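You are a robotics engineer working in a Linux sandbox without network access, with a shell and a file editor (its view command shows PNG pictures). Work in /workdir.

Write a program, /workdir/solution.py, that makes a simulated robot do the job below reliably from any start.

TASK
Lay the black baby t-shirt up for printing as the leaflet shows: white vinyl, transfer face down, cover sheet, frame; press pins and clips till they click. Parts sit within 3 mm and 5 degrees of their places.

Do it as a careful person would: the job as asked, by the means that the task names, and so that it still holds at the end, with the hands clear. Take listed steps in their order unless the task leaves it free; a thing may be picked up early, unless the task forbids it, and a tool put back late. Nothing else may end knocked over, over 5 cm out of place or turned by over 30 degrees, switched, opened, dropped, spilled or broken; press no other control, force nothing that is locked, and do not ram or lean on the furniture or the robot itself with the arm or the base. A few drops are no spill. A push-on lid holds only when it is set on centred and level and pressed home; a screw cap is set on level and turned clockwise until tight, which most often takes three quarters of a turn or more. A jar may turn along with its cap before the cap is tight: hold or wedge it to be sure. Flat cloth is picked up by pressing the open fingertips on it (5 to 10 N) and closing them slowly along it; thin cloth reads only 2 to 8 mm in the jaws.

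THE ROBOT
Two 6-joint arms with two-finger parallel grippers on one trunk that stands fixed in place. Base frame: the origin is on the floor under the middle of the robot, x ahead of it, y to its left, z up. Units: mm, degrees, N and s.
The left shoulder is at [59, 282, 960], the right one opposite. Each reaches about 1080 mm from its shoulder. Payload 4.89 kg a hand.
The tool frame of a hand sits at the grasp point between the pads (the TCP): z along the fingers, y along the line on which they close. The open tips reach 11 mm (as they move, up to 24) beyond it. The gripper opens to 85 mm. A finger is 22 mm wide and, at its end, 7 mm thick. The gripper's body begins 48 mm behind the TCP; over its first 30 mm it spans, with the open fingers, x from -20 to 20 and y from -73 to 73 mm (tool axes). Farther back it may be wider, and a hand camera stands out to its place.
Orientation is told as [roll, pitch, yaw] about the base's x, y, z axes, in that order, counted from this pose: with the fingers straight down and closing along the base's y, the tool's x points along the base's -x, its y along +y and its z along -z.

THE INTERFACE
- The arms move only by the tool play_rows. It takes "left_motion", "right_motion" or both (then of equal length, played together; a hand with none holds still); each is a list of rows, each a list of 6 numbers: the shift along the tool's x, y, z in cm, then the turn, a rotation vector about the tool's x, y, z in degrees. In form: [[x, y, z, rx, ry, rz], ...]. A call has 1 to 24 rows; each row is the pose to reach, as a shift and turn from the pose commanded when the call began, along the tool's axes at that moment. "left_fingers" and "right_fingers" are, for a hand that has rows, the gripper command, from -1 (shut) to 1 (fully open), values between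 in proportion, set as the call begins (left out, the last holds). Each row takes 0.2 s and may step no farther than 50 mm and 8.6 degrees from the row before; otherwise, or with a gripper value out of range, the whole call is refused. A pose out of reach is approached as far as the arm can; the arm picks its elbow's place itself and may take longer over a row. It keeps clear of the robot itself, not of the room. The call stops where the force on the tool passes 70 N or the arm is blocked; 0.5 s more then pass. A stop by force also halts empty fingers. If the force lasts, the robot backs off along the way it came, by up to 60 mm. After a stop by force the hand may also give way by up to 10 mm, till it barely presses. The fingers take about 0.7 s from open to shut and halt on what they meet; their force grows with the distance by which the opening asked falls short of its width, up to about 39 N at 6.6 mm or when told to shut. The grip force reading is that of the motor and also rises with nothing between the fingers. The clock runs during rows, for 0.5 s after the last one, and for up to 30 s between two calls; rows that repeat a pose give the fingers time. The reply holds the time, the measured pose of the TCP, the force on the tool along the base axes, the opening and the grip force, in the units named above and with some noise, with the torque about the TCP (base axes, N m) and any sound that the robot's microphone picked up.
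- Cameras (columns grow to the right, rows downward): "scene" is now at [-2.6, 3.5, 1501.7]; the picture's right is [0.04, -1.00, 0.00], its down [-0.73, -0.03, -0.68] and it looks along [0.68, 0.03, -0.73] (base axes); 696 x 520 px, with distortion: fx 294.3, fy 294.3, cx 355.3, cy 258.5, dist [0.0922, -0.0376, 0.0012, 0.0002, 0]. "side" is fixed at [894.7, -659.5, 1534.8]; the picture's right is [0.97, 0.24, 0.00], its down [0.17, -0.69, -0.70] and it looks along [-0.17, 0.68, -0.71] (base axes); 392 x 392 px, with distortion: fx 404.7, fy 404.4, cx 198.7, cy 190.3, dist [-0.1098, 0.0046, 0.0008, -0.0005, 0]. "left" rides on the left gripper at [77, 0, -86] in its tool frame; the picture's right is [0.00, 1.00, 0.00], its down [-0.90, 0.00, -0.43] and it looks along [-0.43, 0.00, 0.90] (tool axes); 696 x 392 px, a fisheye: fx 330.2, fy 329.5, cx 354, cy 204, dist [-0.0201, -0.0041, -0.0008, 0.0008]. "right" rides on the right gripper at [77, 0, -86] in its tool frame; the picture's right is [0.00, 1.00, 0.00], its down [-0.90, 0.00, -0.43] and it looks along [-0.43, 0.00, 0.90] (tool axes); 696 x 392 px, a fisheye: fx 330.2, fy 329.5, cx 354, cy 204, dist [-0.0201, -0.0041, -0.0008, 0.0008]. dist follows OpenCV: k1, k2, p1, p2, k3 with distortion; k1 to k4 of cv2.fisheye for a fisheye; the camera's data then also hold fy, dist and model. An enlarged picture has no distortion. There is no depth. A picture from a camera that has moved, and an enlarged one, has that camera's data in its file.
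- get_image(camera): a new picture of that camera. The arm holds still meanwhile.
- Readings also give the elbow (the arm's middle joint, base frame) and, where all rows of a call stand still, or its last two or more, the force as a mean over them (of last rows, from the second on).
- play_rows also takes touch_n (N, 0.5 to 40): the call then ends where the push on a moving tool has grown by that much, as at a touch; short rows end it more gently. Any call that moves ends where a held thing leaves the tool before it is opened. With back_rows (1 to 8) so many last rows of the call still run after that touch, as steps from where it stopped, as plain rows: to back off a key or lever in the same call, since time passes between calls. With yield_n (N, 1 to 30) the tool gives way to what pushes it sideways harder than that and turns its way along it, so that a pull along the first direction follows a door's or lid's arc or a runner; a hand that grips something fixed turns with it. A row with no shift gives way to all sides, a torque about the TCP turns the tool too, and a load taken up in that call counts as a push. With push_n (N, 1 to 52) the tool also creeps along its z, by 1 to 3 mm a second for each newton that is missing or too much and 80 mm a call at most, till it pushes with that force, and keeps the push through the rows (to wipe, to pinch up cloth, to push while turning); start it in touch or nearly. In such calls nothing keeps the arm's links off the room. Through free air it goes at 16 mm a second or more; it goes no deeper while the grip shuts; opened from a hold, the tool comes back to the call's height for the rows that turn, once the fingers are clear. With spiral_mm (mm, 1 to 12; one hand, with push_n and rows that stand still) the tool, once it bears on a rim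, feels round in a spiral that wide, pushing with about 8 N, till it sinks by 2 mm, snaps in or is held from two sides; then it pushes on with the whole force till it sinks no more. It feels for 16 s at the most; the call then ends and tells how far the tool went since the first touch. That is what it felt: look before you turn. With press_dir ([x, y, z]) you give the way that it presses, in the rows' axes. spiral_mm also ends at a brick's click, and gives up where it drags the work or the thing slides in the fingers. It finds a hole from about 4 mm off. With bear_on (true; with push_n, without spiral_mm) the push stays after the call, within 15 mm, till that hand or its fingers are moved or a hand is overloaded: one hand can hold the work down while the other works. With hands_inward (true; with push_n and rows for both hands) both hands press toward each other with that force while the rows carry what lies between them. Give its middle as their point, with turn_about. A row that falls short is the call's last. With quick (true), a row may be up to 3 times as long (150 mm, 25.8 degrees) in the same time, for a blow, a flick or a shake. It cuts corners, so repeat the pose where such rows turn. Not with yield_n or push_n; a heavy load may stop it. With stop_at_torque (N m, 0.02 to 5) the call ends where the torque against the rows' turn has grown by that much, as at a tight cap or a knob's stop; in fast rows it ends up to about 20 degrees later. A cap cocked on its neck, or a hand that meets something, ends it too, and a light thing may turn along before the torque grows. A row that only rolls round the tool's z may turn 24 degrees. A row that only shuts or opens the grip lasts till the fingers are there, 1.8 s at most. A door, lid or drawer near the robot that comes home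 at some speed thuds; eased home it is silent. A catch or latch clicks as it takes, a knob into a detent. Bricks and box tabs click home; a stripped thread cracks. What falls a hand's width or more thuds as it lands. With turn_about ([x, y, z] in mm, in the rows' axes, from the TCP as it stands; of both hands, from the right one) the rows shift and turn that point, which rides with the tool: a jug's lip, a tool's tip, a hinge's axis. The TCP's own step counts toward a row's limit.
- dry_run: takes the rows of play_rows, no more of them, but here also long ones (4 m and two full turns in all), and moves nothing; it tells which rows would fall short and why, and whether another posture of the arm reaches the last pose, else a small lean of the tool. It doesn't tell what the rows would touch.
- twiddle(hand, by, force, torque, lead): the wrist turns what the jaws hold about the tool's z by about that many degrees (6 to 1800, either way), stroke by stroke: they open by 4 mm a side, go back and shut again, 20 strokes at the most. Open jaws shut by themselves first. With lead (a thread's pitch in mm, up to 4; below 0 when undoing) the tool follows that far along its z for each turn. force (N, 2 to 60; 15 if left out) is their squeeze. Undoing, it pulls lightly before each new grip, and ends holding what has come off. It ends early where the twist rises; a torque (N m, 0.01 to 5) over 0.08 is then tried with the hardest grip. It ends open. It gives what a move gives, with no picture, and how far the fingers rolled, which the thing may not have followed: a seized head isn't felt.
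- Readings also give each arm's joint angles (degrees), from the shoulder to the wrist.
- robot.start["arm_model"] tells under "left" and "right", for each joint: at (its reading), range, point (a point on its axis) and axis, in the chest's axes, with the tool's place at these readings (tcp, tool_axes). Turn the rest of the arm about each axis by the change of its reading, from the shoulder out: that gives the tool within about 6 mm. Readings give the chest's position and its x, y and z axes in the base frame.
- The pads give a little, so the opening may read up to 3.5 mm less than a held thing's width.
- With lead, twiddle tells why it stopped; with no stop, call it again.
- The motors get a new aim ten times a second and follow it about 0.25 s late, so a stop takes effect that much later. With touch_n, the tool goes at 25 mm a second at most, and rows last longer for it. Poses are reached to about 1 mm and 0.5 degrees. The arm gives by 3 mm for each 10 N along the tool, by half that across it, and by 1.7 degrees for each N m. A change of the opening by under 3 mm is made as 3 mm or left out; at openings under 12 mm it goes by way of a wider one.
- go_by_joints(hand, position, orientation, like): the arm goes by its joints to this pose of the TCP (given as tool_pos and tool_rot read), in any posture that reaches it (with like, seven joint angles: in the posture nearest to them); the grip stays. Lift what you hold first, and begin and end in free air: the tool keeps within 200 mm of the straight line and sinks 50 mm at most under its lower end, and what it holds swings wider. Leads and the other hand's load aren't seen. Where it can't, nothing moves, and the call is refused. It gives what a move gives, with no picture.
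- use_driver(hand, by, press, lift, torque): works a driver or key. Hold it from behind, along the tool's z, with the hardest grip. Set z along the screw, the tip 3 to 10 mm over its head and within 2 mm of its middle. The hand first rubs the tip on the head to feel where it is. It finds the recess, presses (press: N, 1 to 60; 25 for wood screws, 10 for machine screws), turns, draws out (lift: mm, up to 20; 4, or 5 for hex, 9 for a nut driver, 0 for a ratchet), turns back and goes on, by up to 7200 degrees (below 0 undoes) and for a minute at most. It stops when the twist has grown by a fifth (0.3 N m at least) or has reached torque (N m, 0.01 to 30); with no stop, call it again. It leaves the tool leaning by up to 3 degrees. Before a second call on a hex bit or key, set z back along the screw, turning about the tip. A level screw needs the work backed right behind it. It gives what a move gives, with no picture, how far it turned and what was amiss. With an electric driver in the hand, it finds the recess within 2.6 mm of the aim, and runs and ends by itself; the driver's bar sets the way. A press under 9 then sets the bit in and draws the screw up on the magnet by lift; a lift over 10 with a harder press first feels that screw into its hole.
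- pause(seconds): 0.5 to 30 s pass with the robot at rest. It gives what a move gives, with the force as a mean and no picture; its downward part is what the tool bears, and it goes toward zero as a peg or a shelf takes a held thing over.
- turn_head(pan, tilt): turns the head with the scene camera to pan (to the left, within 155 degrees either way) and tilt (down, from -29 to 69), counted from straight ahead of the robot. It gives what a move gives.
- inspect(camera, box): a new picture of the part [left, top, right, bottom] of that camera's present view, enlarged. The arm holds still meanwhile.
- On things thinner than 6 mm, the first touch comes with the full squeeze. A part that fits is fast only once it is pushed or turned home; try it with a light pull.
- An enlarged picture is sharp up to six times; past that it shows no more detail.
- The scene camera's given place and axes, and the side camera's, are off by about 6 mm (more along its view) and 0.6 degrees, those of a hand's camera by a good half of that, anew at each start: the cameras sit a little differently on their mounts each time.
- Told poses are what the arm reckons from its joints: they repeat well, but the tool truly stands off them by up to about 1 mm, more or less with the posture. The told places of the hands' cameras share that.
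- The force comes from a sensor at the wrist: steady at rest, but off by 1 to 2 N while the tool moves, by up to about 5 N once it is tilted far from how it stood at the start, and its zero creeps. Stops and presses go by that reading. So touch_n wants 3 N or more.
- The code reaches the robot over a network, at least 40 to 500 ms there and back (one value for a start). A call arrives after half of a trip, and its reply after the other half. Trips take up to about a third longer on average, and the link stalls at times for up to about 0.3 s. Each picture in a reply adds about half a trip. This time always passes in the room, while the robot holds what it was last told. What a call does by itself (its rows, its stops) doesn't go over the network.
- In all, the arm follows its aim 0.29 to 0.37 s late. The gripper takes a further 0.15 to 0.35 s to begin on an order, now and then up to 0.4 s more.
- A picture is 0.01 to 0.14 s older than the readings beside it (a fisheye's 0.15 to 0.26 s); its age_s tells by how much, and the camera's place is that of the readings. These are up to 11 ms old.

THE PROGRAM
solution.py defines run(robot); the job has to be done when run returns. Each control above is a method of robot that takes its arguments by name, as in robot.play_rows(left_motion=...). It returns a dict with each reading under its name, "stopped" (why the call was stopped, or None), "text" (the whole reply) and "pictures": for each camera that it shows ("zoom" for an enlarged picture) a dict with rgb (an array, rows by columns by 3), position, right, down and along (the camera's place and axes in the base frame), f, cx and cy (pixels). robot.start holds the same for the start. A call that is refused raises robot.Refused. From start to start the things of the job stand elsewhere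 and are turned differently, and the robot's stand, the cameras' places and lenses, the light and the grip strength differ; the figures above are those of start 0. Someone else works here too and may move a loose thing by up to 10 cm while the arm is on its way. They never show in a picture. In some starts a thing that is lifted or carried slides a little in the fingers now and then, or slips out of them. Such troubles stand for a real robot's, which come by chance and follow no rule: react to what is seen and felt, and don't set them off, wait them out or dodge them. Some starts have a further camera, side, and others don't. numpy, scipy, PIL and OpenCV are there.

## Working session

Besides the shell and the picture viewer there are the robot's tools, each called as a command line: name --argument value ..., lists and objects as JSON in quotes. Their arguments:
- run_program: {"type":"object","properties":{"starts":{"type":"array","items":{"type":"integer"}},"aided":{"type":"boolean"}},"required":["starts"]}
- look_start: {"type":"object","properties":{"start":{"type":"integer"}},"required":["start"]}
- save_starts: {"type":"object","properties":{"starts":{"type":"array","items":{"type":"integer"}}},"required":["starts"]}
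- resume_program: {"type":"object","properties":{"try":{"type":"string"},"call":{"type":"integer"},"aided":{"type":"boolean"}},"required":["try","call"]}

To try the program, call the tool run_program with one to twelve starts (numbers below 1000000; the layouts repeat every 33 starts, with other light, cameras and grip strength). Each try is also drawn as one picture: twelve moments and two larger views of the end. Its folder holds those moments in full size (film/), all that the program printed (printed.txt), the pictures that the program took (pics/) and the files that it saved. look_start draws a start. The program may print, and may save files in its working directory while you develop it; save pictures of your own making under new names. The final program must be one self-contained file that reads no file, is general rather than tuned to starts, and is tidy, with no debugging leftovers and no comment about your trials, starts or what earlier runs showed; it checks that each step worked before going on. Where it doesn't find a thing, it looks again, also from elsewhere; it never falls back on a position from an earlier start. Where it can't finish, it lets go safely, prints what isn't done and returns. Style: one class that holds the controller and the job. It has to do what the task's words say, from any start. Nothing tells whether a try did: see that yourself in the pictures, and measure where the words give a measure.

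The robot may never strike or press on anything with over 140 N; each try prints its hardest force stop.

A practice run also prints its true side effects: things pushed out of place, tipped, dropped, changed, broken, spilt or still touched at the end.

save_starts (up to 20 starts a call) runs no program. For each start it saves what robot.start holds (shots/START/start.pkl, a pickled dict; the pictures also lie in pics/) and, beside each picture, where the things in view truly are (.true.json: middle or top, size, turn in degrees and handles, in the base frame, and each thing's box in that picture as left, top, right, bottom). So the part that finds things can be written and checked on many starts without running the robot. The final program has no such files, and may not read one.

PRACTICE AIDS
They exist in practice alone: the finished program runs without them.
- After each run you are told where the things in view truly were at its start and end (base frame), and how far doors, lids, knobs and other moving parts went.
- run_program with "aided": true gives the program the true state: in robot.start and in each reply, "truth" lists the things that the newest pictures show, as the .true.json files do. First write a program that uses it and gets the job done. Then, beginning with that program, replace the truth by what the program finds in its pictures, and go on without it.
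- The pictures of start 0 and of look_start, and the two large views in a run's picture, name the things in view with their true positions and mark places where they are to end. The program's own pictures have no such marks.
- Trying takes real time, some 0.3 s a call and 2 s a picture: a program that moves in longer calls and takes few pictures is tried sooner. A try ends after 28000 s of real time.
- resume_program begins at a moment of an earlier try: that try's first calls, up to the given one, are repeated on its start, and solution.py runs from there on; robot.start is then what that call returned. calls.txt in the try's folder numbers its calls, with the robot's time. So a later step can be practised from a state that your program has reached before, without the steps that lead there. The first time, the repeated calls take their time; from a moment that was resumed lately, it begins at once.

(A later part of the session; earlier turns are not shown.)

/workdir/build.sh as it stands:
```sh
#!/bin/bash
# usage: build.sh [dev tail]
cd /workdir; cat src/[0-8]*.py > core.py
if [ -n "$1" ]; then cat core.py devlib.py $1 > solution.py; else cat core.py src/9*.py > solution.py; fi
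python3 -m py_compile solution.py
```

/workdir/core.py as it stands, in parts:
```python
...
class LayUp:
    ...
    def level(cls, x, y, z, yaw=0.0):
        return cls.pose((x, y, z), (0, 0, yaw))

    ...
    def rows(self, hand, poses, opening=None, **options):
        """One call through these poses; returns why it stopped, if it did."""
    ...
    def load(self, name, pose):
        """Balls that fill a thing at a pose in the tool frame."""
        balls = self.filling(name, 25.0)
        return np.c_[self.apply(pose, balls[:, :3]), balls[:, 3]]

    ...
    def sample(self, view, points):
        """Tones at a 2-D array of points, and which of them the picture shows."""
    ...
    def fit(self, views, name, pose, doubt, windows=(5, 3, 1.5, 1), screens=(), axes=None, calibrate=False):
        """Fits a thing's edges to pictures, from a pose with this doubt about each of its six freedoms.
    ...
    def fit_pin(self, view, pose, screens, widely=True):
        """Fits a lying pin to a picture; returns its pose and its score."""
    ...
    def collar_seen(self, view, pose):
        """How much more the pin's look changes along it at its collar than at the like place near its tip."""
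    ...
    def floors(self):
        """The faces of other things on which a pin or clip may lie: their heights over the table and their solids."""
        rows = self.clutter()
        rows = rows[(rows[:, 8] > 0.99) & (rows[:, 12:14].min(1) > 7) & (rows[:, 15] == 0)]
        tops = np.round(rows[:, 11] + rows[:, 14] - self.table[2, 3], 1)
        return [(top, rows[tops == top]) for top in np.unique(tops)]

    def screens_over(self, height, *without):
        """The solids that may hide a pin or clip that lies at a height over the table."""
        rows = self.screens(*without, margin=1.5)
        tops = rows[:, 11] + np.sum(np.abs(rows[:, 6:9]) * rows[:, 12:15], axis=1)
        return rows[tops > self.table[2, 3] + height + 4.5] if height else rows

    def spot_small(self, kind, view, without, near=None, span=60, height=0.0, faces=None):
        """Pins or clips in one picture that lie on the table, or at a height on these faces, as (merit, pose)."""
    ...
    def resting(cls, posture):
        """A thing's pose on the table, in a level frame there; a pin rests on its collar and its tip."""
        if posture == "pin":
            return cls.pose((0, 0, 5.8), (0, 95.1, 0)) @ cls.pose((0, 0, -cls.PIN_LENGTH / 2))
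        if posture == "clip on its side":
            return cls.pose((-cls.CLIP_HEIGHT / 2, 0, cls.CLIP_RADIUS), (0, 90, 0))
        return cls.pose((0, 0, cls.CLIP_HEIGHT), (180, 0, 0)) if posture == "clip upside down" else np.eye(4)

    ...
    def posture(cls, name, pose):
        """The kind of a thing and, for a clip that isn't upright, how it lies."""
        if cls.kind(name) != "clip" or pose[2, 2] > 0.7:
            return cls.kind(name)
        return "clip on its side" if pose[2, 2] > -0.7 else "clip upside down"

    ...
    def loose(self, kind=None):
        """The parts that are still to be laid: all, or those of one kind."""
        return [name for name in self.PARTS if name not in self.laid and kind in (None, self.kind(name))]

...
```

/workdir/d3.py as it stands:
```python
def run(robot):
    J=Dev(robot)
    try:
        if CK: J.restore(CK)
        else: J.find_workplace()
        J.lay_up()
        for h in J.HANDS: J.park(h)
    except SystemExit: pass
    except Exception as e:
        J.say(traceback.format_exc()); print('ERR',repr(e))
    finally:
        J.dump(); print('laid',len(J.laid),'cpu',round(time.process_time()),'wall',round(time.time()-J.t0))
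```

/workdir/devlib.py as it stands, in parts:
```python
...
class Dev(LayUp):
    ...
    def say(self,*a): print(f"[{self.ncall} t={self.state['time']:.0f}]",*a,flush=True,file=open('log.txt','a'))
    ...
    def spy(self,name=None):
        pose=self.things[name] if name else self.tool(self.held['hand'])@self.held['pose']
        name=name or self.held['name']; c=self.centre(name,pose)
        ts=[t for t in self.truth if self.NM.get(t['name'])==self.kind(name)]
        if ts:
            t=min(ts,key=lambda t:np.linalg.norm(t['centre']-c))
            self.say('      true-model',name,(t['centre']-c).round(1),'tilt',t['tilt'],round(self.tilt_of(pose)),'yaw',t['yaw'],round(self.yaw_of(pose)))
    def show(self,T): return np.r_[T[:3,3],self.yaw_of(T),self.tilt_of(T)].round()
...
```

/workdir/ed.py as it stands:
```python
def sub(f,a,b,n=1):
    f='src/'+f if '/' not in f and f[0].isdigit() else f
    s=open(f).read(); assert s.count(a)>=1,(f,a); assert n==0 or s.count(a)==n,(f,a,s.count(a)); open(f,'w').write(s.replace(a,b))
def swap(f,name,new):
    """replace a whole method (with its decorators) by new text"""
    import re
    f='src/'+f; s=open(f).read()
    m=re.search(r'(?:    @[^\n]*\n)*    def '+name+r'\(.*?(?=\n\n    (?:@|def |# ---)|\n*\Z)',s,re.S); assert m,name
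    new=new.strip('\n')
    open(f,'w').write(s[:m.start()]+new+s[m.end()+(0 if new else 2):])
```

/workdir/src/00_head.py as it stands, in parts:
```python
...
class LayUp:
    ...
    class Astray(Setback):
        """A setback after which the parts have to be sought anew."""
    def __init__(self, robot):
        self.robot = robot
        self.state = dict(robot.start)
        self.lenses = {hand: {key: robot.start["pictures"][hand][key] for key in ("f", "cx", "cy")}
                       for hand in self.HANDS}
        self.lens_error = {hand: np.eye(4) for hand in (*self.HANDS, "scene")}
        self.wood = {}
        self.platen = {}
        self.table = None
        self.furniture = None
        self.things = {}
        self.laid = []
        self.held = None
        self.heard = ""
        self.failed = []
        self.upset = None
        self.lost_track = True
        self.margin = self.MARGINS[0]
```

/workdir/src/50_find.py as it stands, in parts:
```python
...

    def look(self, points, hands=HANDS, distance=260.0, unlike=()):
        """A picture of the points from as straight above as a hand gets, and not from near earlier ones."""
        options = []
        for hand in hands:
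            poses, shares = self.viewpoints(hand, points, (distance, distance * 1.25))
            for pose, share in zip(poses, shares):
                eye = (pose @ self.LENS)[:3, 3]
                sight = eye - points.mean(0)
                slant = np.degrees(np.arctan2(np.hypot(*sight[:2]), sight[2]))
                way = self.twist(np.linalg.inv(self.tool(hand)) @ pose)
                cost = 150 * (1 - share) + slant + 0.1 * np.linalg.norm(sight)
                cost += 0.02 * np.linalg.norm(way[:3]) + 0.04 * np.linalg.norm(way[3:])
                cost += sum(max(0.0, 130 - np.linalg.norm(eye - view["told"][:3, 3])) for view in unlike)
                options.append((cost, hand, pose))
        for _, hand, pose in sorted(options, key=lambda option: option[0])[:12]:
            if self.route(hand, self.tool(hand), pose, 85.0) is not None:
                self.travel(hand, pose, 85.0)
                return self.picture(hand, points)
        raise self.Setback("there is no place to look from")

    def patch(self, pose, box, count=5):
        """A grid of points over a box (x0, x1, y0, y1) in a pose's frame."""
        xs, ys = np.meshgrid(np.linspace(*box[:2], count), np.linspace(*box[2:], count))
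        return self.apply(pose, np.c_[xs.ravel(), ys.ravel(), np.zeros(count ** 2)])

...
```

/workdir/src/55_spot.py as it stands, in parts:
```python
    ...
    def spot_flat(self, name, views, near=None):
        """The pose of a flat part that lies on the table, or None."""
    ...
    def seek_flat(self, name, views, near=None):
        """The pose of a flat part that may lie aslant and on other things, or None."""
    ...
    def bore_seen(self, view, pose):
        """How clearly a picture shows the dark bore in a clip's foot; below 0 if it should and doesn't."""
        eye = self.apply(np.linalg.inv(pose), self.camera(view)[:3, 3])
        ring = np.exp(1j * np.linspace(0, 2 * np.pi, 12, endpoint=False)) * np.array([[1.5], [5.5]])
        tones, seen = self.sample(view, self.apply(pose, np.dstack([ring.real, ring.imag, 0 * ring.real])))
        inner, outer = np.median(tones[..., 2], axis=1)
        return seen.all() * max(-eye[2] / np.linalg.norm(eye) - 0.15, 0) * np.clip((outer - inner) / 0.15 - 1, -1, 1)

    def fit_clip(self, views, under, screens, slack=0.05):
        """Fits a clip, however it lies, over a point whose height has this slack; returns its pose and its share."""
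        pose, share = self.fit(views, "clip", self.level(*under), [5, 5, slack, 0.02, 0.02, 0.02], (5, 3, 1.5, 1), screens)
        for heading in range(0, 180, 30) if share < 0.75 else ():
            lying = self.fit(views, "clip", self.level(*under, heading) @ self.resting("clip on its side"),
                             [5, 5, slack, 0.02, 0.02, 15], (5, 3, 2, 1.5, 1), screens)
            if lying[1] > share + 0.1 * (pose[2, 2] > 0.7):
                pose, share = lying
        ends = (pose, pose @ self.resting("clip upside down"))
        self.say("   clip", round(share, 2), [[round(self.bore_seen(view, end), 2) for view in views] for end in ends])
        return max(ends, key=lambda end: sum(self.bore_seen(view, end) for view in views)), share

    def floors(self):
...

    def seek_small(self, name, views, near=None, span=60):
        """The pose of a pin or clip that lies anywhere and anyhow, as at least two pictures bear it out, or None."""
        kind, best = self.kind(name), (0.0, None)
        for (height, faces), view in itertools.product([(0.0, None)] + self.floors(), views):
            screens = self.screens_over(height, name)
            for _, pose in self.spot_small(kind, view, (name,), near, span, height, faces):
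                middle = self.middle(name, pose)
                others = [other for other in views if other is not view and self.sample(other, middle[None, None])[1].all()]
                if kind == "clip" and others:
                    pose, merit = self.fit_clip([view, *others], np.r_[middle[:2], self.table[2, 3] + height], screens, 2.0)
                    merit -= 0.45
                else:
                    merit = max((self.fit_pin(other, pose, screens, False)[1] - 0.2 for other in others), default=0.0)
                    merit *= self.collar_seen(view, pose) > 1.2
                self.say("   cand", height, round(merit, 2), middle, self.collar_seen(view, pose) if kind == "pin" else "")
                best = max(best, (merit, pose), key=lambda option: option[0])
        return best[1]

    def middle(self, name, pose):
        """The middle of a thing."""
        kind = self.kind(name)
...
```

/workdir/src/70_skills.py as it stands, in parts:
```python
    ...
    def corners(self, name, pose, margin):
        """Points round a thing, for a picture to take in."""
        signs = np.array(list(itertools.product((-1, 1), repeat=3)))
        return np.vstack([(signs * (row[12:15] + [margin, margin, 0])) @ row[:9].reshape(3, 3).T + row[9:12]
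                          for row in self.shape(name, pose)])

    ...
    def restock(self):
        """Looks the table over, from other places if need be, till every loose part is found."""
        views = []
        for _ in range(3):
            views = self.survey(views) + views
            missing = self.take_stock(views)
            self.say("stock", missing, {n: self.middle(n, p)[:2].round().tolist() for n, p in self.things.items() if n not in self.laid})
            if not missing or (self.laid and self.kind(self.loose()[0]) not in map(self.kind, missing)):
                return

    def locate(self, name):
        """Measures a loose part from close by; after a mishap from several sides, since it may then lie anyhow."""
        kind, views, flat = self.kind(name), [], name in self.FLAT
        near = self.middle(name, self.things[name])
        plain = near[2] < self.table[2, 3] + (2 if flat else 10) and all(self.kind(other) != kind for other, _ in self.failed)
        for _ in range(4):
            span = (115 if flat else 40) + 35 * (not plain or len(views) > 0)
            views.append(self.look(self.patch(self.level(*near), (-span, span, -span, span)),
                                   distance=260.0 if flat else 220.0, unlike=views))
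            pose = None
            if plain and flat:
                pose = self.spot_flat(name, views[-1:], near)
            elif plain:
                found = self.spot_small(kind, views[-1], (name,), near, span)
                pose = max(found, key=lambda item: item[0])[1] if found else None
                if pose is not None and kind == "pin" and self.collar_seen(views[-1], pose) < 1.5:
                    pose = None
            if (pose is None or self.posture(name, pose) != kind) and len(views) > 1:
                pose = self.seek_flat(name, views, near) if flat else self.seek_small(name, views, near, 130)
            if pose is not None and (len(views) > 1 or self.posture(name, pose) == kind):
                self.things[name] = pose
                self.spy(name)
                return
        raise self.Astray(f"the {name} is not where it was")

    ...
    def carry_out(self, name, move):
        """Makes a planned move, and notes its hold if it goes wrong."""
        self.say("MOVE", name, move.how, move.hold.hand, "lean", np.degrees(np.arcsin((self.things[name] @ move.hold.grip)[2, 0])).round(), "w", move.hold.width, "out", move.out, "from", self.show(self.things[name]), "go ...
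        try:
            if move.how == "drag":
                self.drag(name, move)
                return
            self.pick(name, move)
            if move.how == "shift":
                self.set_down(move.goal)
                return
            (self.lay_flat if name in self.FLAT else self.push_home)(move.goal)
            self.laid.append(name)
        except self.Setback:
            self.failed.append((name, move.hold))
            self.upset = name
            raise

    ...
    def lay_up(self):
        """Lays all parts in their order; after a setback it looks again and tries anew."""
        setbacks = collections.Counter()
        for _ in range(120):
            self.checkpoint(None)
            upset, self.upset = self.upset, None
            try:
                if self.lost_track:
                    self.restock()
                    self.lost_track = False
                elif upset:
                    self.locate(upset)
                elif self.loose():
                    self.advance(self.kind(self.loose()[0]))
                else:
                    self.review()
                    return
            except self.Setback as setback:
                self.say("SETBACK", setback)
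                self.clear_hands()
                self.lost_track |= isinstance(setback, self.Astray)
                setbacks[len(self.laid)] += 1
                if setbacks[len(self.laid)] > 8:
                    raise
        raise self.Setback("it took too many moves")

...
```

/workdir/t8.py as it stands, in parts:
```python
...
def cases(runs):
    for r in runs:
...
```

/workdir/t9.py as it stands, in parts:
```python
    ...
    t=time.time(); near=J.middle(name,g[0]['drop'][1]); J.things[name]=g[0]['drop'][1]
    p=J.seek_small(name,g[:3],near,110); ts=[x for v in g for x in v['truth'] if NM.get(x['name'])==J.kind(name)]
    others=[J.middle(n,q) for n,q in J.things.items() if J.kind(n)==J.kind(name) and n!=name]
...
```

```bash
cd /workdir && cat > t15.py <<'EOF'
from t8 import *
def cands(J,name,views,near,span):
    truth=[x['centre'] for v in views for x in v['truth'] if x['name']=='register pin']
    for (height,faces),view in itertools.product([(0.0,None)]+J.floors(),views):
        screens=J.screens_over(height,name)
        for m,pose in J.spot_small('pin',view,(name,),near,span,height,faces):
            middle=J.middle(name,pose)
            others=[o for o in views if o is not view and J.sample(o,middle[None,None])[1].all()]
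            d=min([np.linalg.norm(t-middle) for t in truth],default=-1)
            print('  ','T' if 0<=d<5 else 'f',round(d,1),'h',height,'m %.2f own %.2f col %.1f'%(m,J.fit_pin(view,pose,screens,False)[1],J.collar_seen(view,pose)),
               'narrow',np.array([J.fit_pin(o,pose,screens,False)[1] for o in others]),'wide',np.array([J.fit_pin(o,pose,screens)[1] for o in others]),view['hand'][0],[o['hand'][0] for o in others])
for r,J,name,g in cases([f'029_start{s}' for s in (66,68,71,74)]):
    if 'pin' not in name: continue
    J.say=lambda *a:None; print(r,name); near=J.middle(name,g[0]['drop'][1]); J.things[name]=g[0]['drop'][1]
    cands(J,name,g[:3],near,130)
for run,spans in (('032_start70',((171,174),(175,179),(195,200),(205,211),(212,216),(229,232))),('032_start51',((98,103),)),('032_start52',((106,112),))):
  for a,b in spans:
    J,V=load(run,lambda v:a<=v['n']<=b); V=[v for v in V if a<=v['n']<=b]; J.say=lambda *a:None; J.things=dict(V[0]['things']); J.laid=V[0]['laid']
    name=J.loose()[0] if run!='032_start51' else 'pin 2'; print(run,a,name,len(V)); cands(J,name,V,J.middle(name,J.things[name]),130)
EOF
python3 t15.py 2>&1 | cut -c1-150
```

```text
029_start66 pin 2
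   T 0.9 h 0.0 m 0.77 own 0.35 col 2.5 narrow [0.18 0.26] wide [0.28 0.26] l ['l', 'l']
   f 7.1 h 0.0 m 0.68 own 0.18 col 1.1 narrow [0.11 0.16] wide [0.16 0.19] l ['l', 'l']
   f 187.1 h 4.1 m 0.55 own 0.25 col 1.1 narrow [-0.01 -0.02] wide [0.21 0.23] l ['l', 'l']
   f 77.8 h 4.1 m 0.56 own 0.23 col 1.2 narrow [0.23 0.02] wide [0.23 0.24] l ['l', 'l']
   f 97.9 h 4.1 m 0.55 own 0.22 col 1.0 narrow [0.22 0.04] wide [0.24 0.22] l ['l', 'l']
029_start66 pin 1
   T 1.3 h 22.0 m 0.64 own 0.53 col 2.8 narrow [0.55 0.51] wide [0.55 0.52] l ['l', 'l']
   f 116.7 h 22.0 m 0.56 own 0.24 col 0.9 narrow [0.25 0.12] wide [0.25 0.15] l ['l', 'l']
   T 3.1 h 22.0 m 0.64 own 0.21 col 2.2 narrow [0.21 0.11] wide [0.53 0.55] l ['l', 'l']
029_start68 pin 2
   T 1.5 h 22.0 m 0.60 own 0.47 col 3.5 narrow [0.54 0.6 ] wide [0.54 0.6 ] r ['r', 'r']
   T 1.9 h 22.0 m 0.61 own 0.54 col 3.9 narrow [0.47 0.61] wide [0.47 0.6 ] r ['r', 'r']
   T 1.3 h 22.0 m 0.57 own 0.54 col 3.1 narrow [0.41 0.45] wide [0.48 0.54] r ['r', 'r']
   T 1.3 h 22.0 m 0.56 own 0.54 col 3.1 narrow [0.41 0.45] wide [0.48 0.54] r ['r', 'r']
   T 1.3 h 22.0 m 0.57 own 0.54 col 3.1 narrow [0.41 0.45] wide [0.48 0.54] r ['r', 'r']
029_start68 pin 1
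   T 0.4 h 0.8 m 0.84 own 0.61 col 3.2 narrow [0.56 0.39] wide [0.56 0.51] l ['l', 'r']
   f 101.3 h 0.8 m 0.57 own 0.23 col 0.9 narrow [] wide [] l []
   f 67.8 h 0.8 m 0.56 own 0.29 col 0.9 narrow [0.01 0.11] wide [0.28 0.24] l ['l', 'r']
   f 71.6 h 0.8 m 0.57 own 0.23 col 0.8 narrow [0.02 0.16] wide [0.22 0.22] l ['l', 'r']
   T 0.2 h 0.8 m 0.88 own 0.56 col 4.0 narrow [0.6  0.42] wide [0.6  0.51] l ['l', 'r']
   f 71.3 h 0.8 m 0.56 own 0.28 col 0.8 narrow [-0.03 -0.02] wide [0.29 0.29] l ['l', 'r']
   T 1.2 h 0.8 m 0.87 own 0.51 col 6.2 narrow [0.38 0.27] wide [0.6  0.56] r ['l', 'l']
   f 5.3 h 0.8 m 0.66 own 0.31 col 5.6 narrow [0.33 0.25] wide [0.39 0.36] r ['l', 'l']
   f 85.9 h 1.6 m 0.55 own 0.26 col 0.9 narrow [0.08 0.04] wide [0.18 0.08] l ['l', 'r']
   f 85.8 h 1.6 m 0.56 own 0.26 col 0.9 narrow [0.07 0.04] wide [0.2  0.09] l ['l', 'r']
029_start71 pin 1
   f 118.6 h 1.6 m 0.62 own 0.30 col 1.0 narrow [0.3  0.53] wide [0.37 0.55] l ['l', 'l']
   f 92.5 h 1.6 m 0.56 own 0.24 col 1.0 narrow [0.07 0.22] wide [0.18 0.24] l ['l', 'l']
   f 94.3 h 1.6 m 0.56 own 0.24 col 1.0 narrow [0.08 0.21] wide [0.18 0.23] l ['l', 'l']
   f 92.3 h 1.6 m 0.56 own 0.25 col 0.9 narrow [0.08 0.22] wide [0.18 0.22] l ['l', 'l']
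   f 94.3 h 1.6 m 0.55 own 0.24 col 1.0 narrow [0.08 0.21] wide [0.18 0.23] l ['l', 'l']
   f 96.7 h 1.6 m 0.56 own 0.25 col 1.1 narrow [0.06 0.23] wide [0.25 0.24] l ['l', 'l']
   f 99.1 h 1.6 m 0.57 own 0.30 col 1.3 narrow [-0.01 -0.01] wide [0.24 0.23] l ['l', 'l']
   f 94.9 h 1.6 m 0.55 own 0.26 col 1.3 narrow [0.03 0.03] wide [0.25 0.07] l ['l', 'l']
   f 90.2 h 1.6 m 0.55 own 0.20 col 1.1 narrow [ 0.02 -0.02] wide [0.23 0.13] l ['l', 'l']
   f 104.9 h 1.6 m 0.57 own 0.36 col 1.0 narrow [-0.06 -0.04] wide [0.27 0.19] l ['l', 'l']
   f 104.7 h 1.6 m 0.57 own 0.37 col 1.0 narrow [-0.03 -0.01] wide [0.26 0.06] l ['l', 'l']
   f 119.6 h 1.6 m 0.56 own 0.56 col 1.0 narrow [0.27 0.16] wide [0.3  0.37] l ['l', 'l']
   T 0.5 h 22.0 m 0.75 own 0.55 col 4.8 narrow [0.58 0.4 ] wide [0.58 0.46] l ['l', 'l']
   T 0.5 h 22.0 m 0.65 own 0.55 col 3.7 narrow [0.55 0.36] wide [0.55 0.4 ] l ['l', 'l']
   T 1.5 h 22.0 m 0.61 own 0.23 col 3.0 narrow [0.24 0.24] wide [0.55 0.55] l ['l', 'l']
029_start74 pin 1
   T 1.5 h 4.3 m 0.77 own 0.51 col 1.9 narrow [0.56 0.54] wide [0.55 0.58] l ['l', 'l']
   T 1.5 h 4.3 m 0.77 own 0.55 col 2.1 narrow [0.51 0.58] wide [0.51 0.58] l ['l', 'l']
   T 3.2 h 4.3 m 0.69 own 0.36 col 3.5 narrow [0.32 0.31] wide [0.51 0.55] l ['l', 'l']
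029_start74 pin 2
   f 99.9 h 22.0 m 0.55 own 0.22 col 1.0 narrow [0.07 0.08] wide [0.24 0.2 ] l ['l', 'l']
   T 1.1 h 22.0 m 0.66 own 0.43 col 2.5 narrow [0.38 0.51] wide [0.38 0.53] l ['l', 'l']
   T 1.1 h 22.0 m 0.66 own 0.43 col 2.5 narrow [0.38 0.51] wide [0.38 0.53] l ['l', 'l']
   f 9.0 h 22.0 m 0.69 own 0.15 col 1.5 narrow [0.08 0.11] wide [0.19 0.18] l ['l', 'l']
   f 99.5 h 22.0 m 0.56 own 0.20 col 0.9 narrow [-0.06  0.25] wide [0.22 0.24] l ['l', 'l']
032_start70 171 pin 1 2
   T 1.5 h 22.0 m 0.56 own 0.55 col 5.3 narrow [0.6] wide [0.6] r ['r']
   T 1.4 h 22.0 m 0.56 own 0.55 col 5.2 narrow [0.6] wide [0.6] r ['r']
   T 1.5 h 22.0 m 0.56 own 0.55 col 5.3 narrow [0.6] wide [0.6] r ['r']
   T 1.5 h 22.0 m 0.55 own 0.55 col 5.3 narrow [0.6] wide [0.6] r ['r']
032_start70 175 pin 1 2
   T 1.4 h 22.0 m 0.69 own 0.58 col 5.1 narrow [0.62] wide [0.62] r ['r']
   T 1.4 h 22.0 m 0.69 own 0.58 col 5.1 narrow [0.62] wide [0.62] r ['r']
   f 106.2 h 26.8 m 0.57 own 0.36 col 0.8 narrow [] wide [] r []
032_start70 195 pin 1 2
   T 0.7 h 0.0 m 0.83 own 0.38 col 2.2 narrow [0.19] wide [0.22] l ['l']
   T 1.5 h 0.0 m 0.88 own 0.22 col 1.9 narrow [0.22] wide [0.38] l ['l']
   f 78.1 h 22.0 m 0.57 own 0.37 col 1.0 narrow [0.06] wide [0.34] l ['l']
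   f 76.6 h 22.0 m 0.57 own 0.36 col 1.1 narrow [0.01] wide [0.33] l ['l']
   f 78.1 h 22.0 m 0.57 own 0.37 col 1.0 narrow [0.06] wide [0.34] l ['l']
   f 114.1 h 26.8 m 0.57 own 0.26 col 1.6 narrow [0.25] wide [0.28] l ['l']
   f 117.3 h 26.8 m 0.56 own 0.23 col 1.0 narrow [0.27] wide [0.26] l ['l']
032_start70 205 pin 1 3
   T 2.3 h 0.0 m 0.59 own 0.37 col 3.9 narrow [0.42] wide [0.52] r ['r']
   f 123.5 h 26.8 m 0.57 own 0.29 col 0.9 narrow [-0.07] wide [0.27] r ['r']
   f 113.3 h 26.8 m 0.59 own 0.24 col 0.8 narrow [0.05 0.16] wide [0.06 0.2 ] r ['r', 'r']
032_start70 212 pin 1 2
   T 1.7 h 0.0 m 0.82 own 0.35 col 2.5 narrow [0.18] wide [0.44] r ['r']
   T 0.5 h 0.0 m 0.77 own 0.43 col 4.8 narrow [0.27] wide [0.35] r ['r']
032_start70 229 pin 1 2
   T 1.2 h 0.0 m 0.86 own 0.36 col 3.1 narrow [0.59] wide [0.59] r ['r']
   T 1.0 h 0.0 m 0.89 own 0.59 col 3.4 narrow [0.36] wide [0.36] r ['r']
032_start51 98 pin 2 3
   T 1.2 h 0.0 m 0.78 own 0.46 col 3.3 narrow [0.47] wide [0.55] r ['r']
   T 1.3 h 0.0 m 0.82 own 0.56 col 4.0 narrow [0.37] wide [0.46] r ['r']
   f 62.1 h 27.0 m 0.59 own 0.27 col 0.9 narrow [0.13] wide [0.29] r ['r']
   f 133.6 h 27.0 m 0.57 own 0.26 col 0.8 narrow [0.09] wide [0.33] r ['r']
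   f 61.2 h 27.0 m 0.58 own 0.26 col 0.9 narrow [0.14] wide [0.32] r ['r']
   f 90.4 h 27.0 m 0.56 own 0.27 col 1.2 narrow [0.15] wide [0.34] r ['r']
   f 62.2 h 27.0 m 0.57 own 0.26 col 0.9 narrow [0.14] wide [0.31] r ['r']
   f 59.0 h 27.0 m 0.61 own 0.31 col 1.1 narrow [-0.03] wide [0.26] r ['r']
   f 64.5 h 27.0 m 0.59 own 0.27 col 2.8 narrow [-0.03] wide [0.28] r ['r']
   f 85.4 h 27.0 m 0.59 own 0.30 col 0.9 narrow [-0.03] wide [0.27] r ['r']
   f 59.0 h 27.0 m 0.61 own 0.30 col 1.1 narrow [-0.04] wide [0.27] r ['r']
   f 132.1 h 27.0 m 0.58 own 0.29 col 0.9 narrow [0.21] wide [0.24] r ['r']
032_start52 106 pin 1 2
   T 0.5 h 0.0 m 0.56 own 0.57 col 3.1 narrow [0.38] wide [0.38] r ['r']
   f 25.6 h 14.0 m 0.56 own 0.32 col 3.9 narrow [0.11] wide [0.33] r ['r']
   f 34.9 h 14.0 m 0.58 own 0.30 col 3.8 narrow [0.09] wide [0.29] r ['r']
   f 77.3 h 22.0 m 0.57 own 0.30 col 1.0 narrow [0.21] wide [0.22] r ['r']
   f 84.0 h 22.0 m 0.57 own 0.31 col 0.9 narrow [0.22] wide [0.23] r ['r']
   f 87.9 h 22.0 m 0.57 own 0.30 col 0.9 narrow [0.23] wide [0.23] r ['r']
   f 41.8 h 22.0 m 0.55 own 0.18 col 0.9 narrow [0.26] wide [0.3] r ['r']
   f 83.5 h 22.0 m 0.57 own 0.22 col 1.0 narrow [0.29] wide [0.29] r ['r']
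   f 88.1 h 22.0 m 0.55 own 0.24 col 1.0 narrow [0.29] wide [0.29] r ['r']
   f 73.8 h 22.0 m 0.56 own 0.24 col 0.8 narrow [0.31] wide [0.31] r ['r']
   f 90.4 h 27.2 m 0.56 own 0.27 col 2.3 narrow [0.2] wide [0.2] r ['r']
   f 120.7 h 27.2 m 0.56 own 0.22 col 0.9 narrow [] wide [] r []
```

```bash
cd /workdir && cat > e1.py <<'EOF'
from ed import *
swap('55_spot.py','seek_small','''
    def seek_small(self, name, views, near=None, span=60):
        """The pose of a pin or clip that lies anywhere and anyhow, as several pictures bear it out, or None."""
        kind, best = self.kind(name), (0.0, None)
        for (height, faces), view in itertools.product([(0.0, None)] + self.floors(), views):
            screens = self.screens_over(height, name)
            for merit, pose in self.spot_small(kind, view, (name,), near, span, height, faces):
                middle = self.middle(name, pose)
                others = [other for other in views if other is not view and self.sample(other, middle[None, None])[1].all()]
                if not others or (kind == "pin" and self.collar_seen(view, pose) < 1.5):
                    continue
                if kind == "clip":
                    pose, merit = self.fit_clip([view, *others], np.r_[middle[:2], self.table[2, 3] + height], screens, 2.0)
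                else:
                    merit += self.fit_pin(view, pose, screens, False)[1]
                    merit += max(self.fit_pin(other, pose, screens)[1] for other in others)
                self.say("   cand", height, round(merit, 2), middle)
                best = max(best, (merit, pose), key=lambda option: option[0])
        return best[1] if best[0] > (0.45 if kind == "clip" else 1.3) else None
''')
sub('55_spot.py','''        ends = (pose, pose @ self.resting("clip upside down"))
        self.say("   clip", round(share, 2), [[round(self.bore_seen(view, end), 2) for view in views] for end in ends])
        return max(ends, key=lambda end: sum(self.bore_seen(view, end) for view in views)), share
''','''        return self.footed(views, pose), share

    def footed(self, views, pose):
        """A clip's pose, turned end for end if the pictures show its bore at the other end."""
        ends = (pose, pose @ self.resting("clip upside down"))
        self.say("   clip", self.show(pose), [[round(self.bore_seen(view, end), 2).item() for view in views] for end in ends])
        return max(ends, key=lambda end: sum(self.bore_seen(view, end) for view in views))
''')
sub('50_find.py','''    def look(self, points, hands=HANDS, distance=260.0, unlike=()):
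        """A picture of the points from as straight above as a hand gets, and not from near earlier ones."""
''','''    def look(self, points, hands=HANDS, distance=260.0, unlike=(), along=np.zeros(3)):
        """A picture of the points from above, or aslant along a level axis, and not from near earlier ones."""
''')
sub('50_find.py','''                slant = np.degrees(np.arctan2(np.hypot(*sight[:2]), sight[2]))
''','''                wanted = np.sign(sight @ along) * along + (0, 0, 1)
                slant = np.degrees(np.arctan2(np.linalg.norm(np.cross(sight, wanted)), sight @ wanted))
''')
swap('70_skills.py','locate','''
    def locate(self, name):
        """Measures a loose part from close by and, if it doesn't lie plainly on the table, from several sides."""
        kind, views, flat = self.kind(name), [], name in self.FLAT
        near, pose = self.middle(name, self.things[name]), None
        plain = near[2] < self.table[2, 3] + (2 if flat else 10) and not (flat and name in dict(self.failed))
        while name != self.measured and pose is None:
            if len(views) == 4:
                raise self.Astray(f"the {name} is not where it was")
            span = (115 if flat else 40) + 35 * (not plain or len(views) > 0)
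            views.append(self.look(self.patch(self.level(*near), (-span, span, -span, span)),
                                   distance=260.0 if flat else 220.0, unlike=views))
            if plain:
                pose = self.spot_flat(name, views[-1:], near) if flat else self.spot_plain(name, views[-1], near, span)
            if pose is None and len(views) > 1:
                pose = self.seek_flat(name, views, near) if flat else self.seek_small(name, views, near, 130)
        if pose is not None and self.posture(name, pose) == "clip on its side":
            view = self.look(self.corners(name, pose, 25), distance=220.0, along=pose[:3, 2])
            refit = self.fit([view], name, pose, [2, 2, 0.5, 0.02, 0.02, 4], (3.5, 2, 1.2, 1), self.screens(name))[0]
            pose = pose if self.footed([view], refit) is refit else pose @ self.resting("clip upside down")
        if pose is not None:
            self.things[name], self.measured = pose, name
            self.spy(name)
''')
sub('55_spot.py','''    def seek_small(self''','''    def spot_plain(self, name, view, near, span):
        """The pose of a pin that lies or a clip that stands on the bare table near a point, or None."""
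        kind = self.kind(name)
        found = [(merit, pose) for merit, pose in self.spot_small(kind, view, (name,), near, span)
                 if (self.collar_seen(view, pose) > 1.5 if kind == "pin" else self.posture(name, pose) == kind)]
        return max(found, key=lambda option: option[0])[1] if found else None

    def seek_small(self''')
sub('00_head.py','''        self.upset = None
''','''        self.upset = None
        self.measured = None
''')
EOF
python3 e1.py
```

```text
(no output)
```

```bash
cd /workdir && cat > e1.py <<'EOF'
from ed import *
swap('70_skills.py','locate','''
    def locate(self, name):
        """Measures a loose part from close by and, if it doesn't lie plainly on the table, from several sides."""
        if name == self.measured:
            return
        views, flat, near = [], name in self.FLAT, self.middle(name, self.things[name])
        plain = near[2] < self.table[2, 3] + (2 if flat else 10) and not (flat and name in dict(self.failed))
        for _ in range(4):
            span = (115 if flat else 40) + 35 * (not plain or len(views) > 0)
            views.append(self.look(self.patch(self.level(*near), (-span, span, -span, span)),
                                   distance=260.0 if flat else 220.0, unlike=views))
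            pose = None
            if plain:
                pose = self.spot_flat(name, views[-1:], near) if flat else self.spot_plain(name, views[-1], near, span)
            if pose is None and len(views) > 1:
                pose = self.seek_flat(name, views, near) if flat else self.seek_small(name, views, near, 130)
            if pose is not None:
                break
        else:
            raise self.Astray(f"the {name} is not where it was")
        if self.posture(name, pose) == "clip on its side":
            views = [self.look(self.corners(name, pose, 25), distance=220.0, along=pose[:3, 2])]
            pose = self.fit(views, name, pose, [2, 2, 0.3, 0.02, 0.02, 4], (3.5, 2, 1.2, 1), self.screens(name))[0]
            pose = self.footed(views, pose)
        self.things[name], self.measured = pose, name
        self.spy(name)
''')
sub('70_skills.py','''        self.say("MOVE", name,''','''        self.measured = None
        self.say("MOVE", name,''')
sub('70_skills.py','''        views = []
        for _ in range(3):
            views = self.survey''','''        views, self.measured = [], None
        for _ in range(3):
            views = self.survey''')
sub('70_skills.py','''                setbacks[len(self.laid)] += 1
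''','''                setbacks[len(self.laid)] += 2 if self.lost_track else 1
''')
sub('70_skills.py','''setbacks[len(self.laid)] > 8''','''setbacks[len(self.laid)] > 10''')
EOF
python3 e1.py && ./build.sh d3.py && python3 t9.py pin && python3 t9.py clip; sed -i 's/near,110)/near,130)/' t9.py; python3 t9.py pin | head -1
```

```text
029_start66 pin 2 h 6.0 away 113.0 tilt 95 None 4.7
029_start66 pin 1 h 29.0 away 10.0 tilt 95 (array([ 0.4, -0.2,  1.2]), 95) 4.8
029_start68 pin 2 h 28.0 away 13.0 tilt 95 (array([-0.3,  1.8,  0.6]), 95) 9.5
029_start68 pin 1 h 6.0 away 27.0 tilt 95 (array([-0.1, -0.1, -0.2]), 95) 9.5
029_start71 pin 1 h 28.0 away 11.0 tilt 95 (array([0.3, 0. , 0.3]), 95) 10.4
029_start74 pin 1 h 12.0 away 2.0 tilt 95 (array([-0.3,  0.2,  1.5]), 95) 5.5
029_start74 pin 2 h 29.0 away 39.0 tilt 95 (array([-0.3,  0.7,  0.8]), 95) 4.6
029_start66 clip 3 h 10.0 away 14.0 tilt 0 (array([ 0.6, -0.2, -0.1]), 0) 2.2
029_start66 clip 1 h 12.0 away 144.0 tilt 0 None 1.5
029_start66 clip 2 h 10.0 away 8.0 tilt 0 (array([-0.2, -0.3, -1.6]), 0) 1.9
029_start68 clip 3 h 8.0 away 74.0 tilt 0 (array([ 0.7, -0.1, -0.4]), 0) 3.7
029_start68 clip 1 h 30.0 away 29.0 tilt 90 (array([-0. ,  0. , -0.2]), 90) 4.4
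029_start71 clip 3 h 30.0 away 55.0 tilt 90 (array([ 0.1, -0.1, -0.7]), 90) 3.7
029_start71 clip 2 h 30.0 away 86.0 tilt 90 (array([-0.1,  0. , -0.3]), 90) 3.5
029_start74 clip 2 h 10.0 away 39.0 tilt 180 (array([-1.3,  0.1, -1.7]), 180) 3.5
029_start74 clip 1 h 10.0 away 84.0 tilt 106 (array([ 0.7,  0.4, -0.1]), 90) 5.7
029_start74 clip 3 h 9.0 away 15.0 tilt 90 (array([ 0. , -1.3,  0.7]), 90) 3.2
029_start66 pin 2 h 6.0 away 113.0 tilt 95 (array([0.5, 0.7, 0.2]), 95) 4.9
```

```bash
cd /workdir && cat > d7.py <<'EOF'
P={'flat':.08,'pin':.25,'clip':.5}; MAXD=5
class Inj(Dev):
    drops=0; plan=None; skip=0
    def pick(self,name,move):
        self.plan=None; super().pick(name,move)
        if not hasattr(self,'rng'): self.rng=np.random.default_rng(int(abs(self.platen['left'][0,3]*1000))%100000)
        if self.drops<MAXD and self.rng.random()<P.get(self.kind(name),P['flat']):
            self.plan=self.rng.uniform(0.05,1.15); self.skip=self.rng.choice([0,0,1,2]) if 'clip' in name else 0
    def follow(self,hand,path,opening=None):
        if self.held and self.plan is not None and self.held['hand']==hand:
            self.skip-=1
            if self.skip<0:
                share,self.plan=self.plan,None; path=np.asarray(path); k=min(int(len(path)*share),len(path)-1); self.drops+=1
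                if k: super().follow(hand,path[:k])
                self.say('INJECT',self.held['name'],round(share,2))
                self.rows(hand,list(path[k:k+4])+[path[min(k+3,len(path)-1)]]*2,self.held['hold'].opening)
        return super().follow(hand,path,opening)
Dev=Inj
STOP=lambda J: J.ncall>1300
EOF
cat d3.py d7.py > /tmp/d37.py; ./build.sh /tmp/d37.py
```

```text
(no output)
```

run_program --starts '[73,76,78,79]' --aided true

```text
start 73: the program ran to its end; ended at 1652 s after 775 calls; force stops 0; side effects: none; picture: runs/033_start73/film.png
truly, at the start (base frame, mm): silicone pad middle [784.0, 153.0, 732.0], turned -90.0 degrees; black baby t-shirt middle [1015.0, 206.0, 735.0], turned -43.0 degrees; white vinyl sheet middle [836.0, -289.0, 729.0], turned -87.0 degrees; sunrise transfer card middle [980.0, -272.0, 729.0], turned -91.0 degrees; brown cover sheet middle [693.0, -270.0, 729.0], turned -91.0 degrees; hold-down frame middle [957.0, -65.0, 732.0], turned 85.0 degrees; register pin middle [686.0, 28.0, 726.0], turned -43.0 degrees; register pin middle [629.0, -58.0, 726.0], turned -159.0 degrees; push clip middle [808.0, 255.0, 729.0], turned -62.0 degrees; push clip middle [654.0, 246.0, 729.0], turned 83.0 degrees; push clip middle [687.0, -22.0, 729.0], turned 63.0 degrees; push clip middle [600.0, -216.0, 729.0], turned 44.0 degrees; pin block middle [650.0, 165.0, 727.0], turned -90.0 degrees; microfibre cloth middle [782.0, 502.0, 903.0], its own corners [[658.0, 372.0, 903.0], [902.0, 376.0, 904.0], [900.0, 623.0, 903.0], [657.0, 619.0, 904.0]], 100% lying open; sponge middle [960.0, 390.0, 916.0]
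truly, at the end (base frame, mm): silicone pad middle [807.0, -51.0, 755.0], turned -90.0 degrees; black baby t-shirt middle [811.0, -51.0, 764.0], turned -91.0 degrees; white vinyl sheet middle [773.0, -51.0, 771.0], turned -90.0 degrees; sunrise transfer card middle [773.0, -51.0, 772.0], turned -90.0 degrees; brown cover sheet middle [772.0, -50.0, 773.0], turned -90.0 degrees; hold-down frame middle [782.0, -51.0, 777.0], turned 90.0 degrees; register pin middle [782.0, 23.0, 756.0], turned -140.0 degrees; register pin middle [782.0, -123.0, 756.0], turned -91.0 degrees; push clip middle [739.0, -142.0, 778.0], turned -152.0 degrees; push clip middle [825.0, -142.0, 778.0], turned 41.0 degrees; push clip middle [825.0, 42.0, 778.0], turned -16.0 degrees; push clip middle [739.0, 42.0, 778.0], turned 13.0 degrees; microfibre cloth middle [782.0, 502.0, 903.0], its own corners [[658.0, 372.0, 903.0], [902.0, 376.0, 904.0], [900.0, 623.0, 903.0], [657.0, 619.0, 904.0]], 100% lying open
truly, parts that move: small spray bottle trigger turns from 0 (shut) to 20 (open) degrees: -0 at the start, -0 to -0 on the way, -0 at the end; right double base unit door turns from 0 (shut) to 108 (open) degrees: 0 at the start, 0 to 0 on the way, 0 at the end
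laid 12 cpu 110 wall 1574

start 76: the program ran to its end; ended at 2444 s after 836 calls; force stops 0; side effects: none; picture: runs/033_start76/film.png
truly, at the start (base frame, mm): silicone pad middle [727.0, 267.0, 732.0], turned -92.0 degrees; black baby t-shirt middle [925.0, 282.0, 735.0], turned -93.0 degrees; white vinyl sheet middle [771.0, -152.0, 729.0], turned -85.0 degrees; sunrise transfer card middle [919.0, -190.0, 729.0], turned -87.0 degrees; brown cover sheet middle [627.0, -188.0, 729.0], turned -87.0 degrees; hold-down frame middle [915.0, 33.0, 732.0], turned 89.0 degrees; register pin middle [740.0, 175.0, 726.0], turned -82.0 degrees; register pin middle [596.0, 347.0, 726.0], turned 136.0 degrees; push clip middle [762.0, 381.0, 729.0], turned 21.0 degrees; push clip middle [654.0, 114.0, 729.0], turned -105.0 degrees; push clip middle [579.0, 42.0, 729.0], turned -125.0 degrees; push clip middle [581.0, 121.0, 729.0], turned -26.0 degrees; microfibre cloth middle [732.0, 602.0, 903.0], its own corners [[608.0, 472.0, 903.0], [852.0, 476.0, 904.0], [850.0, 723.0, 903.0], [607.0, 719.0, 904.0]], 100% lying open; sponge middle [910.0, 490.0, 916.0]; pin block middle [600.0, 265.0, 727.0], turned -90.0 degrees; small spray bottle middle [1050.0, 520.0, 1012.0], turned -90.0 degrees
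truly, at the end (base frame, mm): silicone pad middle [757.0, 49.0, 755.0], turned -90.0 degrees; black baby t-shirt middle [761.0, 51.0, 764.0], turned -90.0 degrees; white vinyl sheet middle [723.0, 51.0, 771.0], turned -90.0 degrees; sunrise transfer card middle [722.0, 50.0, 772.0], turned -90.0 degrees; brown cover sheet middle [722.0, 49.0, 773.0], turned -90.0 degrees; hold-down frame middle [732.0, 50.0, 777.0], turned 90.0 degrees; register pin middle [732.0, 123.0, 756.0], turned -115.0 degrees; register pin middle [732.0, -23.0, 756.0], turned -82.0 degrees; push clip middle [775.0, 142.0, 778.0], turned 126.0 degrees; push clip middle [775.0, -42.0, 778.0], turned 53.0 degrees; push clip middle [689.0, -42.0, 778.0], turned 168.0 degrees; push clip middle [689.0, 142.0, 779.0], turned -123.0 degrees; pin block middle [600.0, 265.0, 727.0], turned -90.0 degrees; microfibre cloth middle [732.0, 602.0, 903.0], its own corners [[608.0, 472.0, 903.0], [852.0, 476.0, 904.0], [850.0, 723.0, 903.0], [607.0, 719.0, 904.0]], 100% lying open
truly, parts that move: right double base unit door turns from 0 (shut) to 108 (open) degrees: 0 at the start, 0 to 0 on the way, 0 at the end; small spray bottle trigger turns from 0 (shut) to 20 (open) degrees: -0 at the start, -0 to -0 on the way, -0 at the end
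ERR Astray('the clip 4 is not where it was')
laid 11 cpu 616 wall 2521

start 78: the program ran to its end; ended at 1150 s after 380 calls; force stops 0; side effects: none; picture: runs/033_start78/film.png
truly, at the start (base frame, mm): silicone pad middle [792.0, 194.0, 732.0], turned -87.0 degrees; black baby t-shirt middle [1000.0, 164.0, 735.0], turned -93.0 degrees; white vinyl sheet middle [842.0, -291.0, 729.0], turned -91.0 degrees; sunrise transfer card middle [980.0, -272.0, 729.0], turned -91.0 degrees; brown cover sheet middle [667.0, -252.0, 729.0], turned -68.0 degrees; hold-down frame middle [956.0, -61.0, 732.0], turned -85.0 degrees; register pin middle [612.0, 17.0, 726.0], turned 121.0 degrees; register pin middle [685.0, 249.0, 726.0], turned -69.0 degrees; push clip middle [691.0, 62.0, 729.0], turned -18.0 degrees; push clip middle [784.0, 60.0, 729.0], turned 104.0 degrees; push clip middle [679.0, -16.0, 729.0], turned 172.0 degrees; push clip middle [655.0, -108.0, 729.0], turned 118.0 degrees; microfibre cloth middle [782.0, 502.0, 903.0], its own corners [[658.0, 372.0, 903.0], [902.0, 376.0, 904.0], [900.0, 623.0, 903.0], [657.0, 619.0, 904.0]], 100% lying open; pin block middle [650.0, 165.0, 727.0], turned -90.0 degrees; sponge middle [960.0, 390.0, 916.0]
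truly, at the end (base frame, mm): silicone pad middle [806.0, -50.0, 755.0], turned -90.0 degrees; black baby t-shirt middle [1000.0, 164.0, 735.0], turned -93.0 degrees; white vinyl sheet middle [842.0, -291.0, 729.0], turned -91.0 degrees; sunrise transfer card middle [980.0, -272.0, 729.0], turned -91.0 degrees; brown cover sheet middle [667.0, -252.0, 729.0], turned -68.0 degrees; hold-down frame middle [956.0, -61.0, 732.0], turned -85.0 degrees; register pin middle [782.0, -123.0, 756.0], turned -93.0 degrees; register pin middle [782.0, 23.0, 765.0], turned -152.0 degrees; push clip middle [691.0, 62.0, 729.0], turned -18.0 degrees; push clip middle [784.0, 60.0, 729.0], turned 104.0 degrees; push clip middle [679.0, -16.0, 729.0], turned 172.0 degrees; push clip middle [655.0, -108.0, 729.0], turned 118.0 degrees; pin block middle [650.0, 165.0, 727.0], turned -90.0 degrees; sponge middle [960.0, 390.0, 916.0]; microfibre cloth middle [782.0, 502.0, 903.0], its own corners [[658.0, 372.0, 903.0], [902.0, 376.0, 904.0], [900.0, 623.0, 903.0], [657.0, 619.0, 904.0]], 100% lying open
truly, parts that move: right double base unit door turns from 0 (shut) to 108 (open) degrees: 0 at the start, 0 to 0 on the way, 0 at the end; small spray bottle trigger turns from 0 (shut) to 20 (open) degrees: -0 at the start, -0 to -0 on the way, -0 at the end
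ERR Astray('the pin 1 is not where it was')
laid 2 cpu 394 wall 1279

start 79: the program ran to its end; ended at 1800 s after 795 calls; force stops 0; side effects: none; picture: runs/033_start79/film.png
truly, at the start (base frame, mm): silicone pad middle [791.0, 224.0, 732.0], turned -10.0 degrees; black baby t-shirt middle [985.0, 206.0, 735.0], turned -90.0 degrees; white vinyl sheet middle [838.0, -229.0, 729.0], turned -86.0 degrees; sunrise transfer card middle [980.0, -222.0, 729.0], turned -91.0 degrees; brown cover sheet middle [694.0, -230.0, 729.0], turned -92.0 degrees; hold-down frame middle [945.0, -4.0, 732.0], turned -78.0 degrees; register pin middle [669.0, 303.0, 726.0], turned 69.0 degrees; register pin middle [666.0, 108.0, 726.0], turned 158.0 degrees; push clip middle [609.0, 104.0, 729.0], turned -106.0 degrees; push clip middle [603.0, -210.0, 729.0], turned 10.0 degrees; push clip middle [704.0, -7.0, 729.0], turned -86.0 degrees; push clip middle [623.0, -92.0, 729.0], turned 29.0 degrees; pin block middle [650.0, 215.0, 727.0], turned -90.0 degrees; microfibre cloth middle [782.0, 552.0, 903.0], its own corners [[658.0, 422.0, 903.0], [902.0, 426.0, 904.0], [900.0, 673.0, 903.0], [657.0, 669.0, 904.0]], 100% lying open; sponge middle [960.0, 440.0, 916.0]
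truly, at the end (base frame, mm): silicone pad middle [807.0, -1.0, 755.0], turned -90.0 degrees; black baby t-shirt middle [811.0, 0.0, 764.0], turned -90.0 degrees; white vinyl sheet middle [772.0, 0.0, 771.0], turned -90.0 degrees; sunrise transfer card middle [772.0, -1.0, 772.0], turned -90.0 degrees; brown cover sheet middle [772.0, 0.0, 773.0], turned -90.0 degrees; hold-down frame middle [781.0, -1.0, 777.0], turned -90.0 degrees; register pin middle [782.0, 73.0, 756.0], turned 102.0 degrees; register pin middle [782.0, -73.0, 756.0], turned -92.0 degrees; push clip middle [739.0, -92.0, 778.0], turned -56.0 degrees; push clip middle [825.0, -92.0, 778.0], turned 64.0 degrees; push clip middle [825.0, 92.0, 778.0], turned 146.0 degrees; push clip middle [739.0, 92.0, 778.0], turned -47.0 degrees; microfibre cloth middle [782.0, 552.0, 903.0], its own corners [[658.0, 422.0, 903.0], [902.0, 426.0, 904.0], [900.0, 673.0, 903.0], [657.0, 669.0, 904.0]], 100% lying open; pin block middle [650.0, 215.0, 727.0], turned -90.0 degrees
truly, parts that move: right double base unit door turns from 0 (shut) to 108 (open) degrees: 0 at the start, 0 to 0 on the way, 0 at the end; small spray bottle trigger turns from 0 (shut) to 20 (open) degrees: -0 at the start, -0 to -0 on the way, -0 at the end
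laid 12 cpu 258 wall 1846
```

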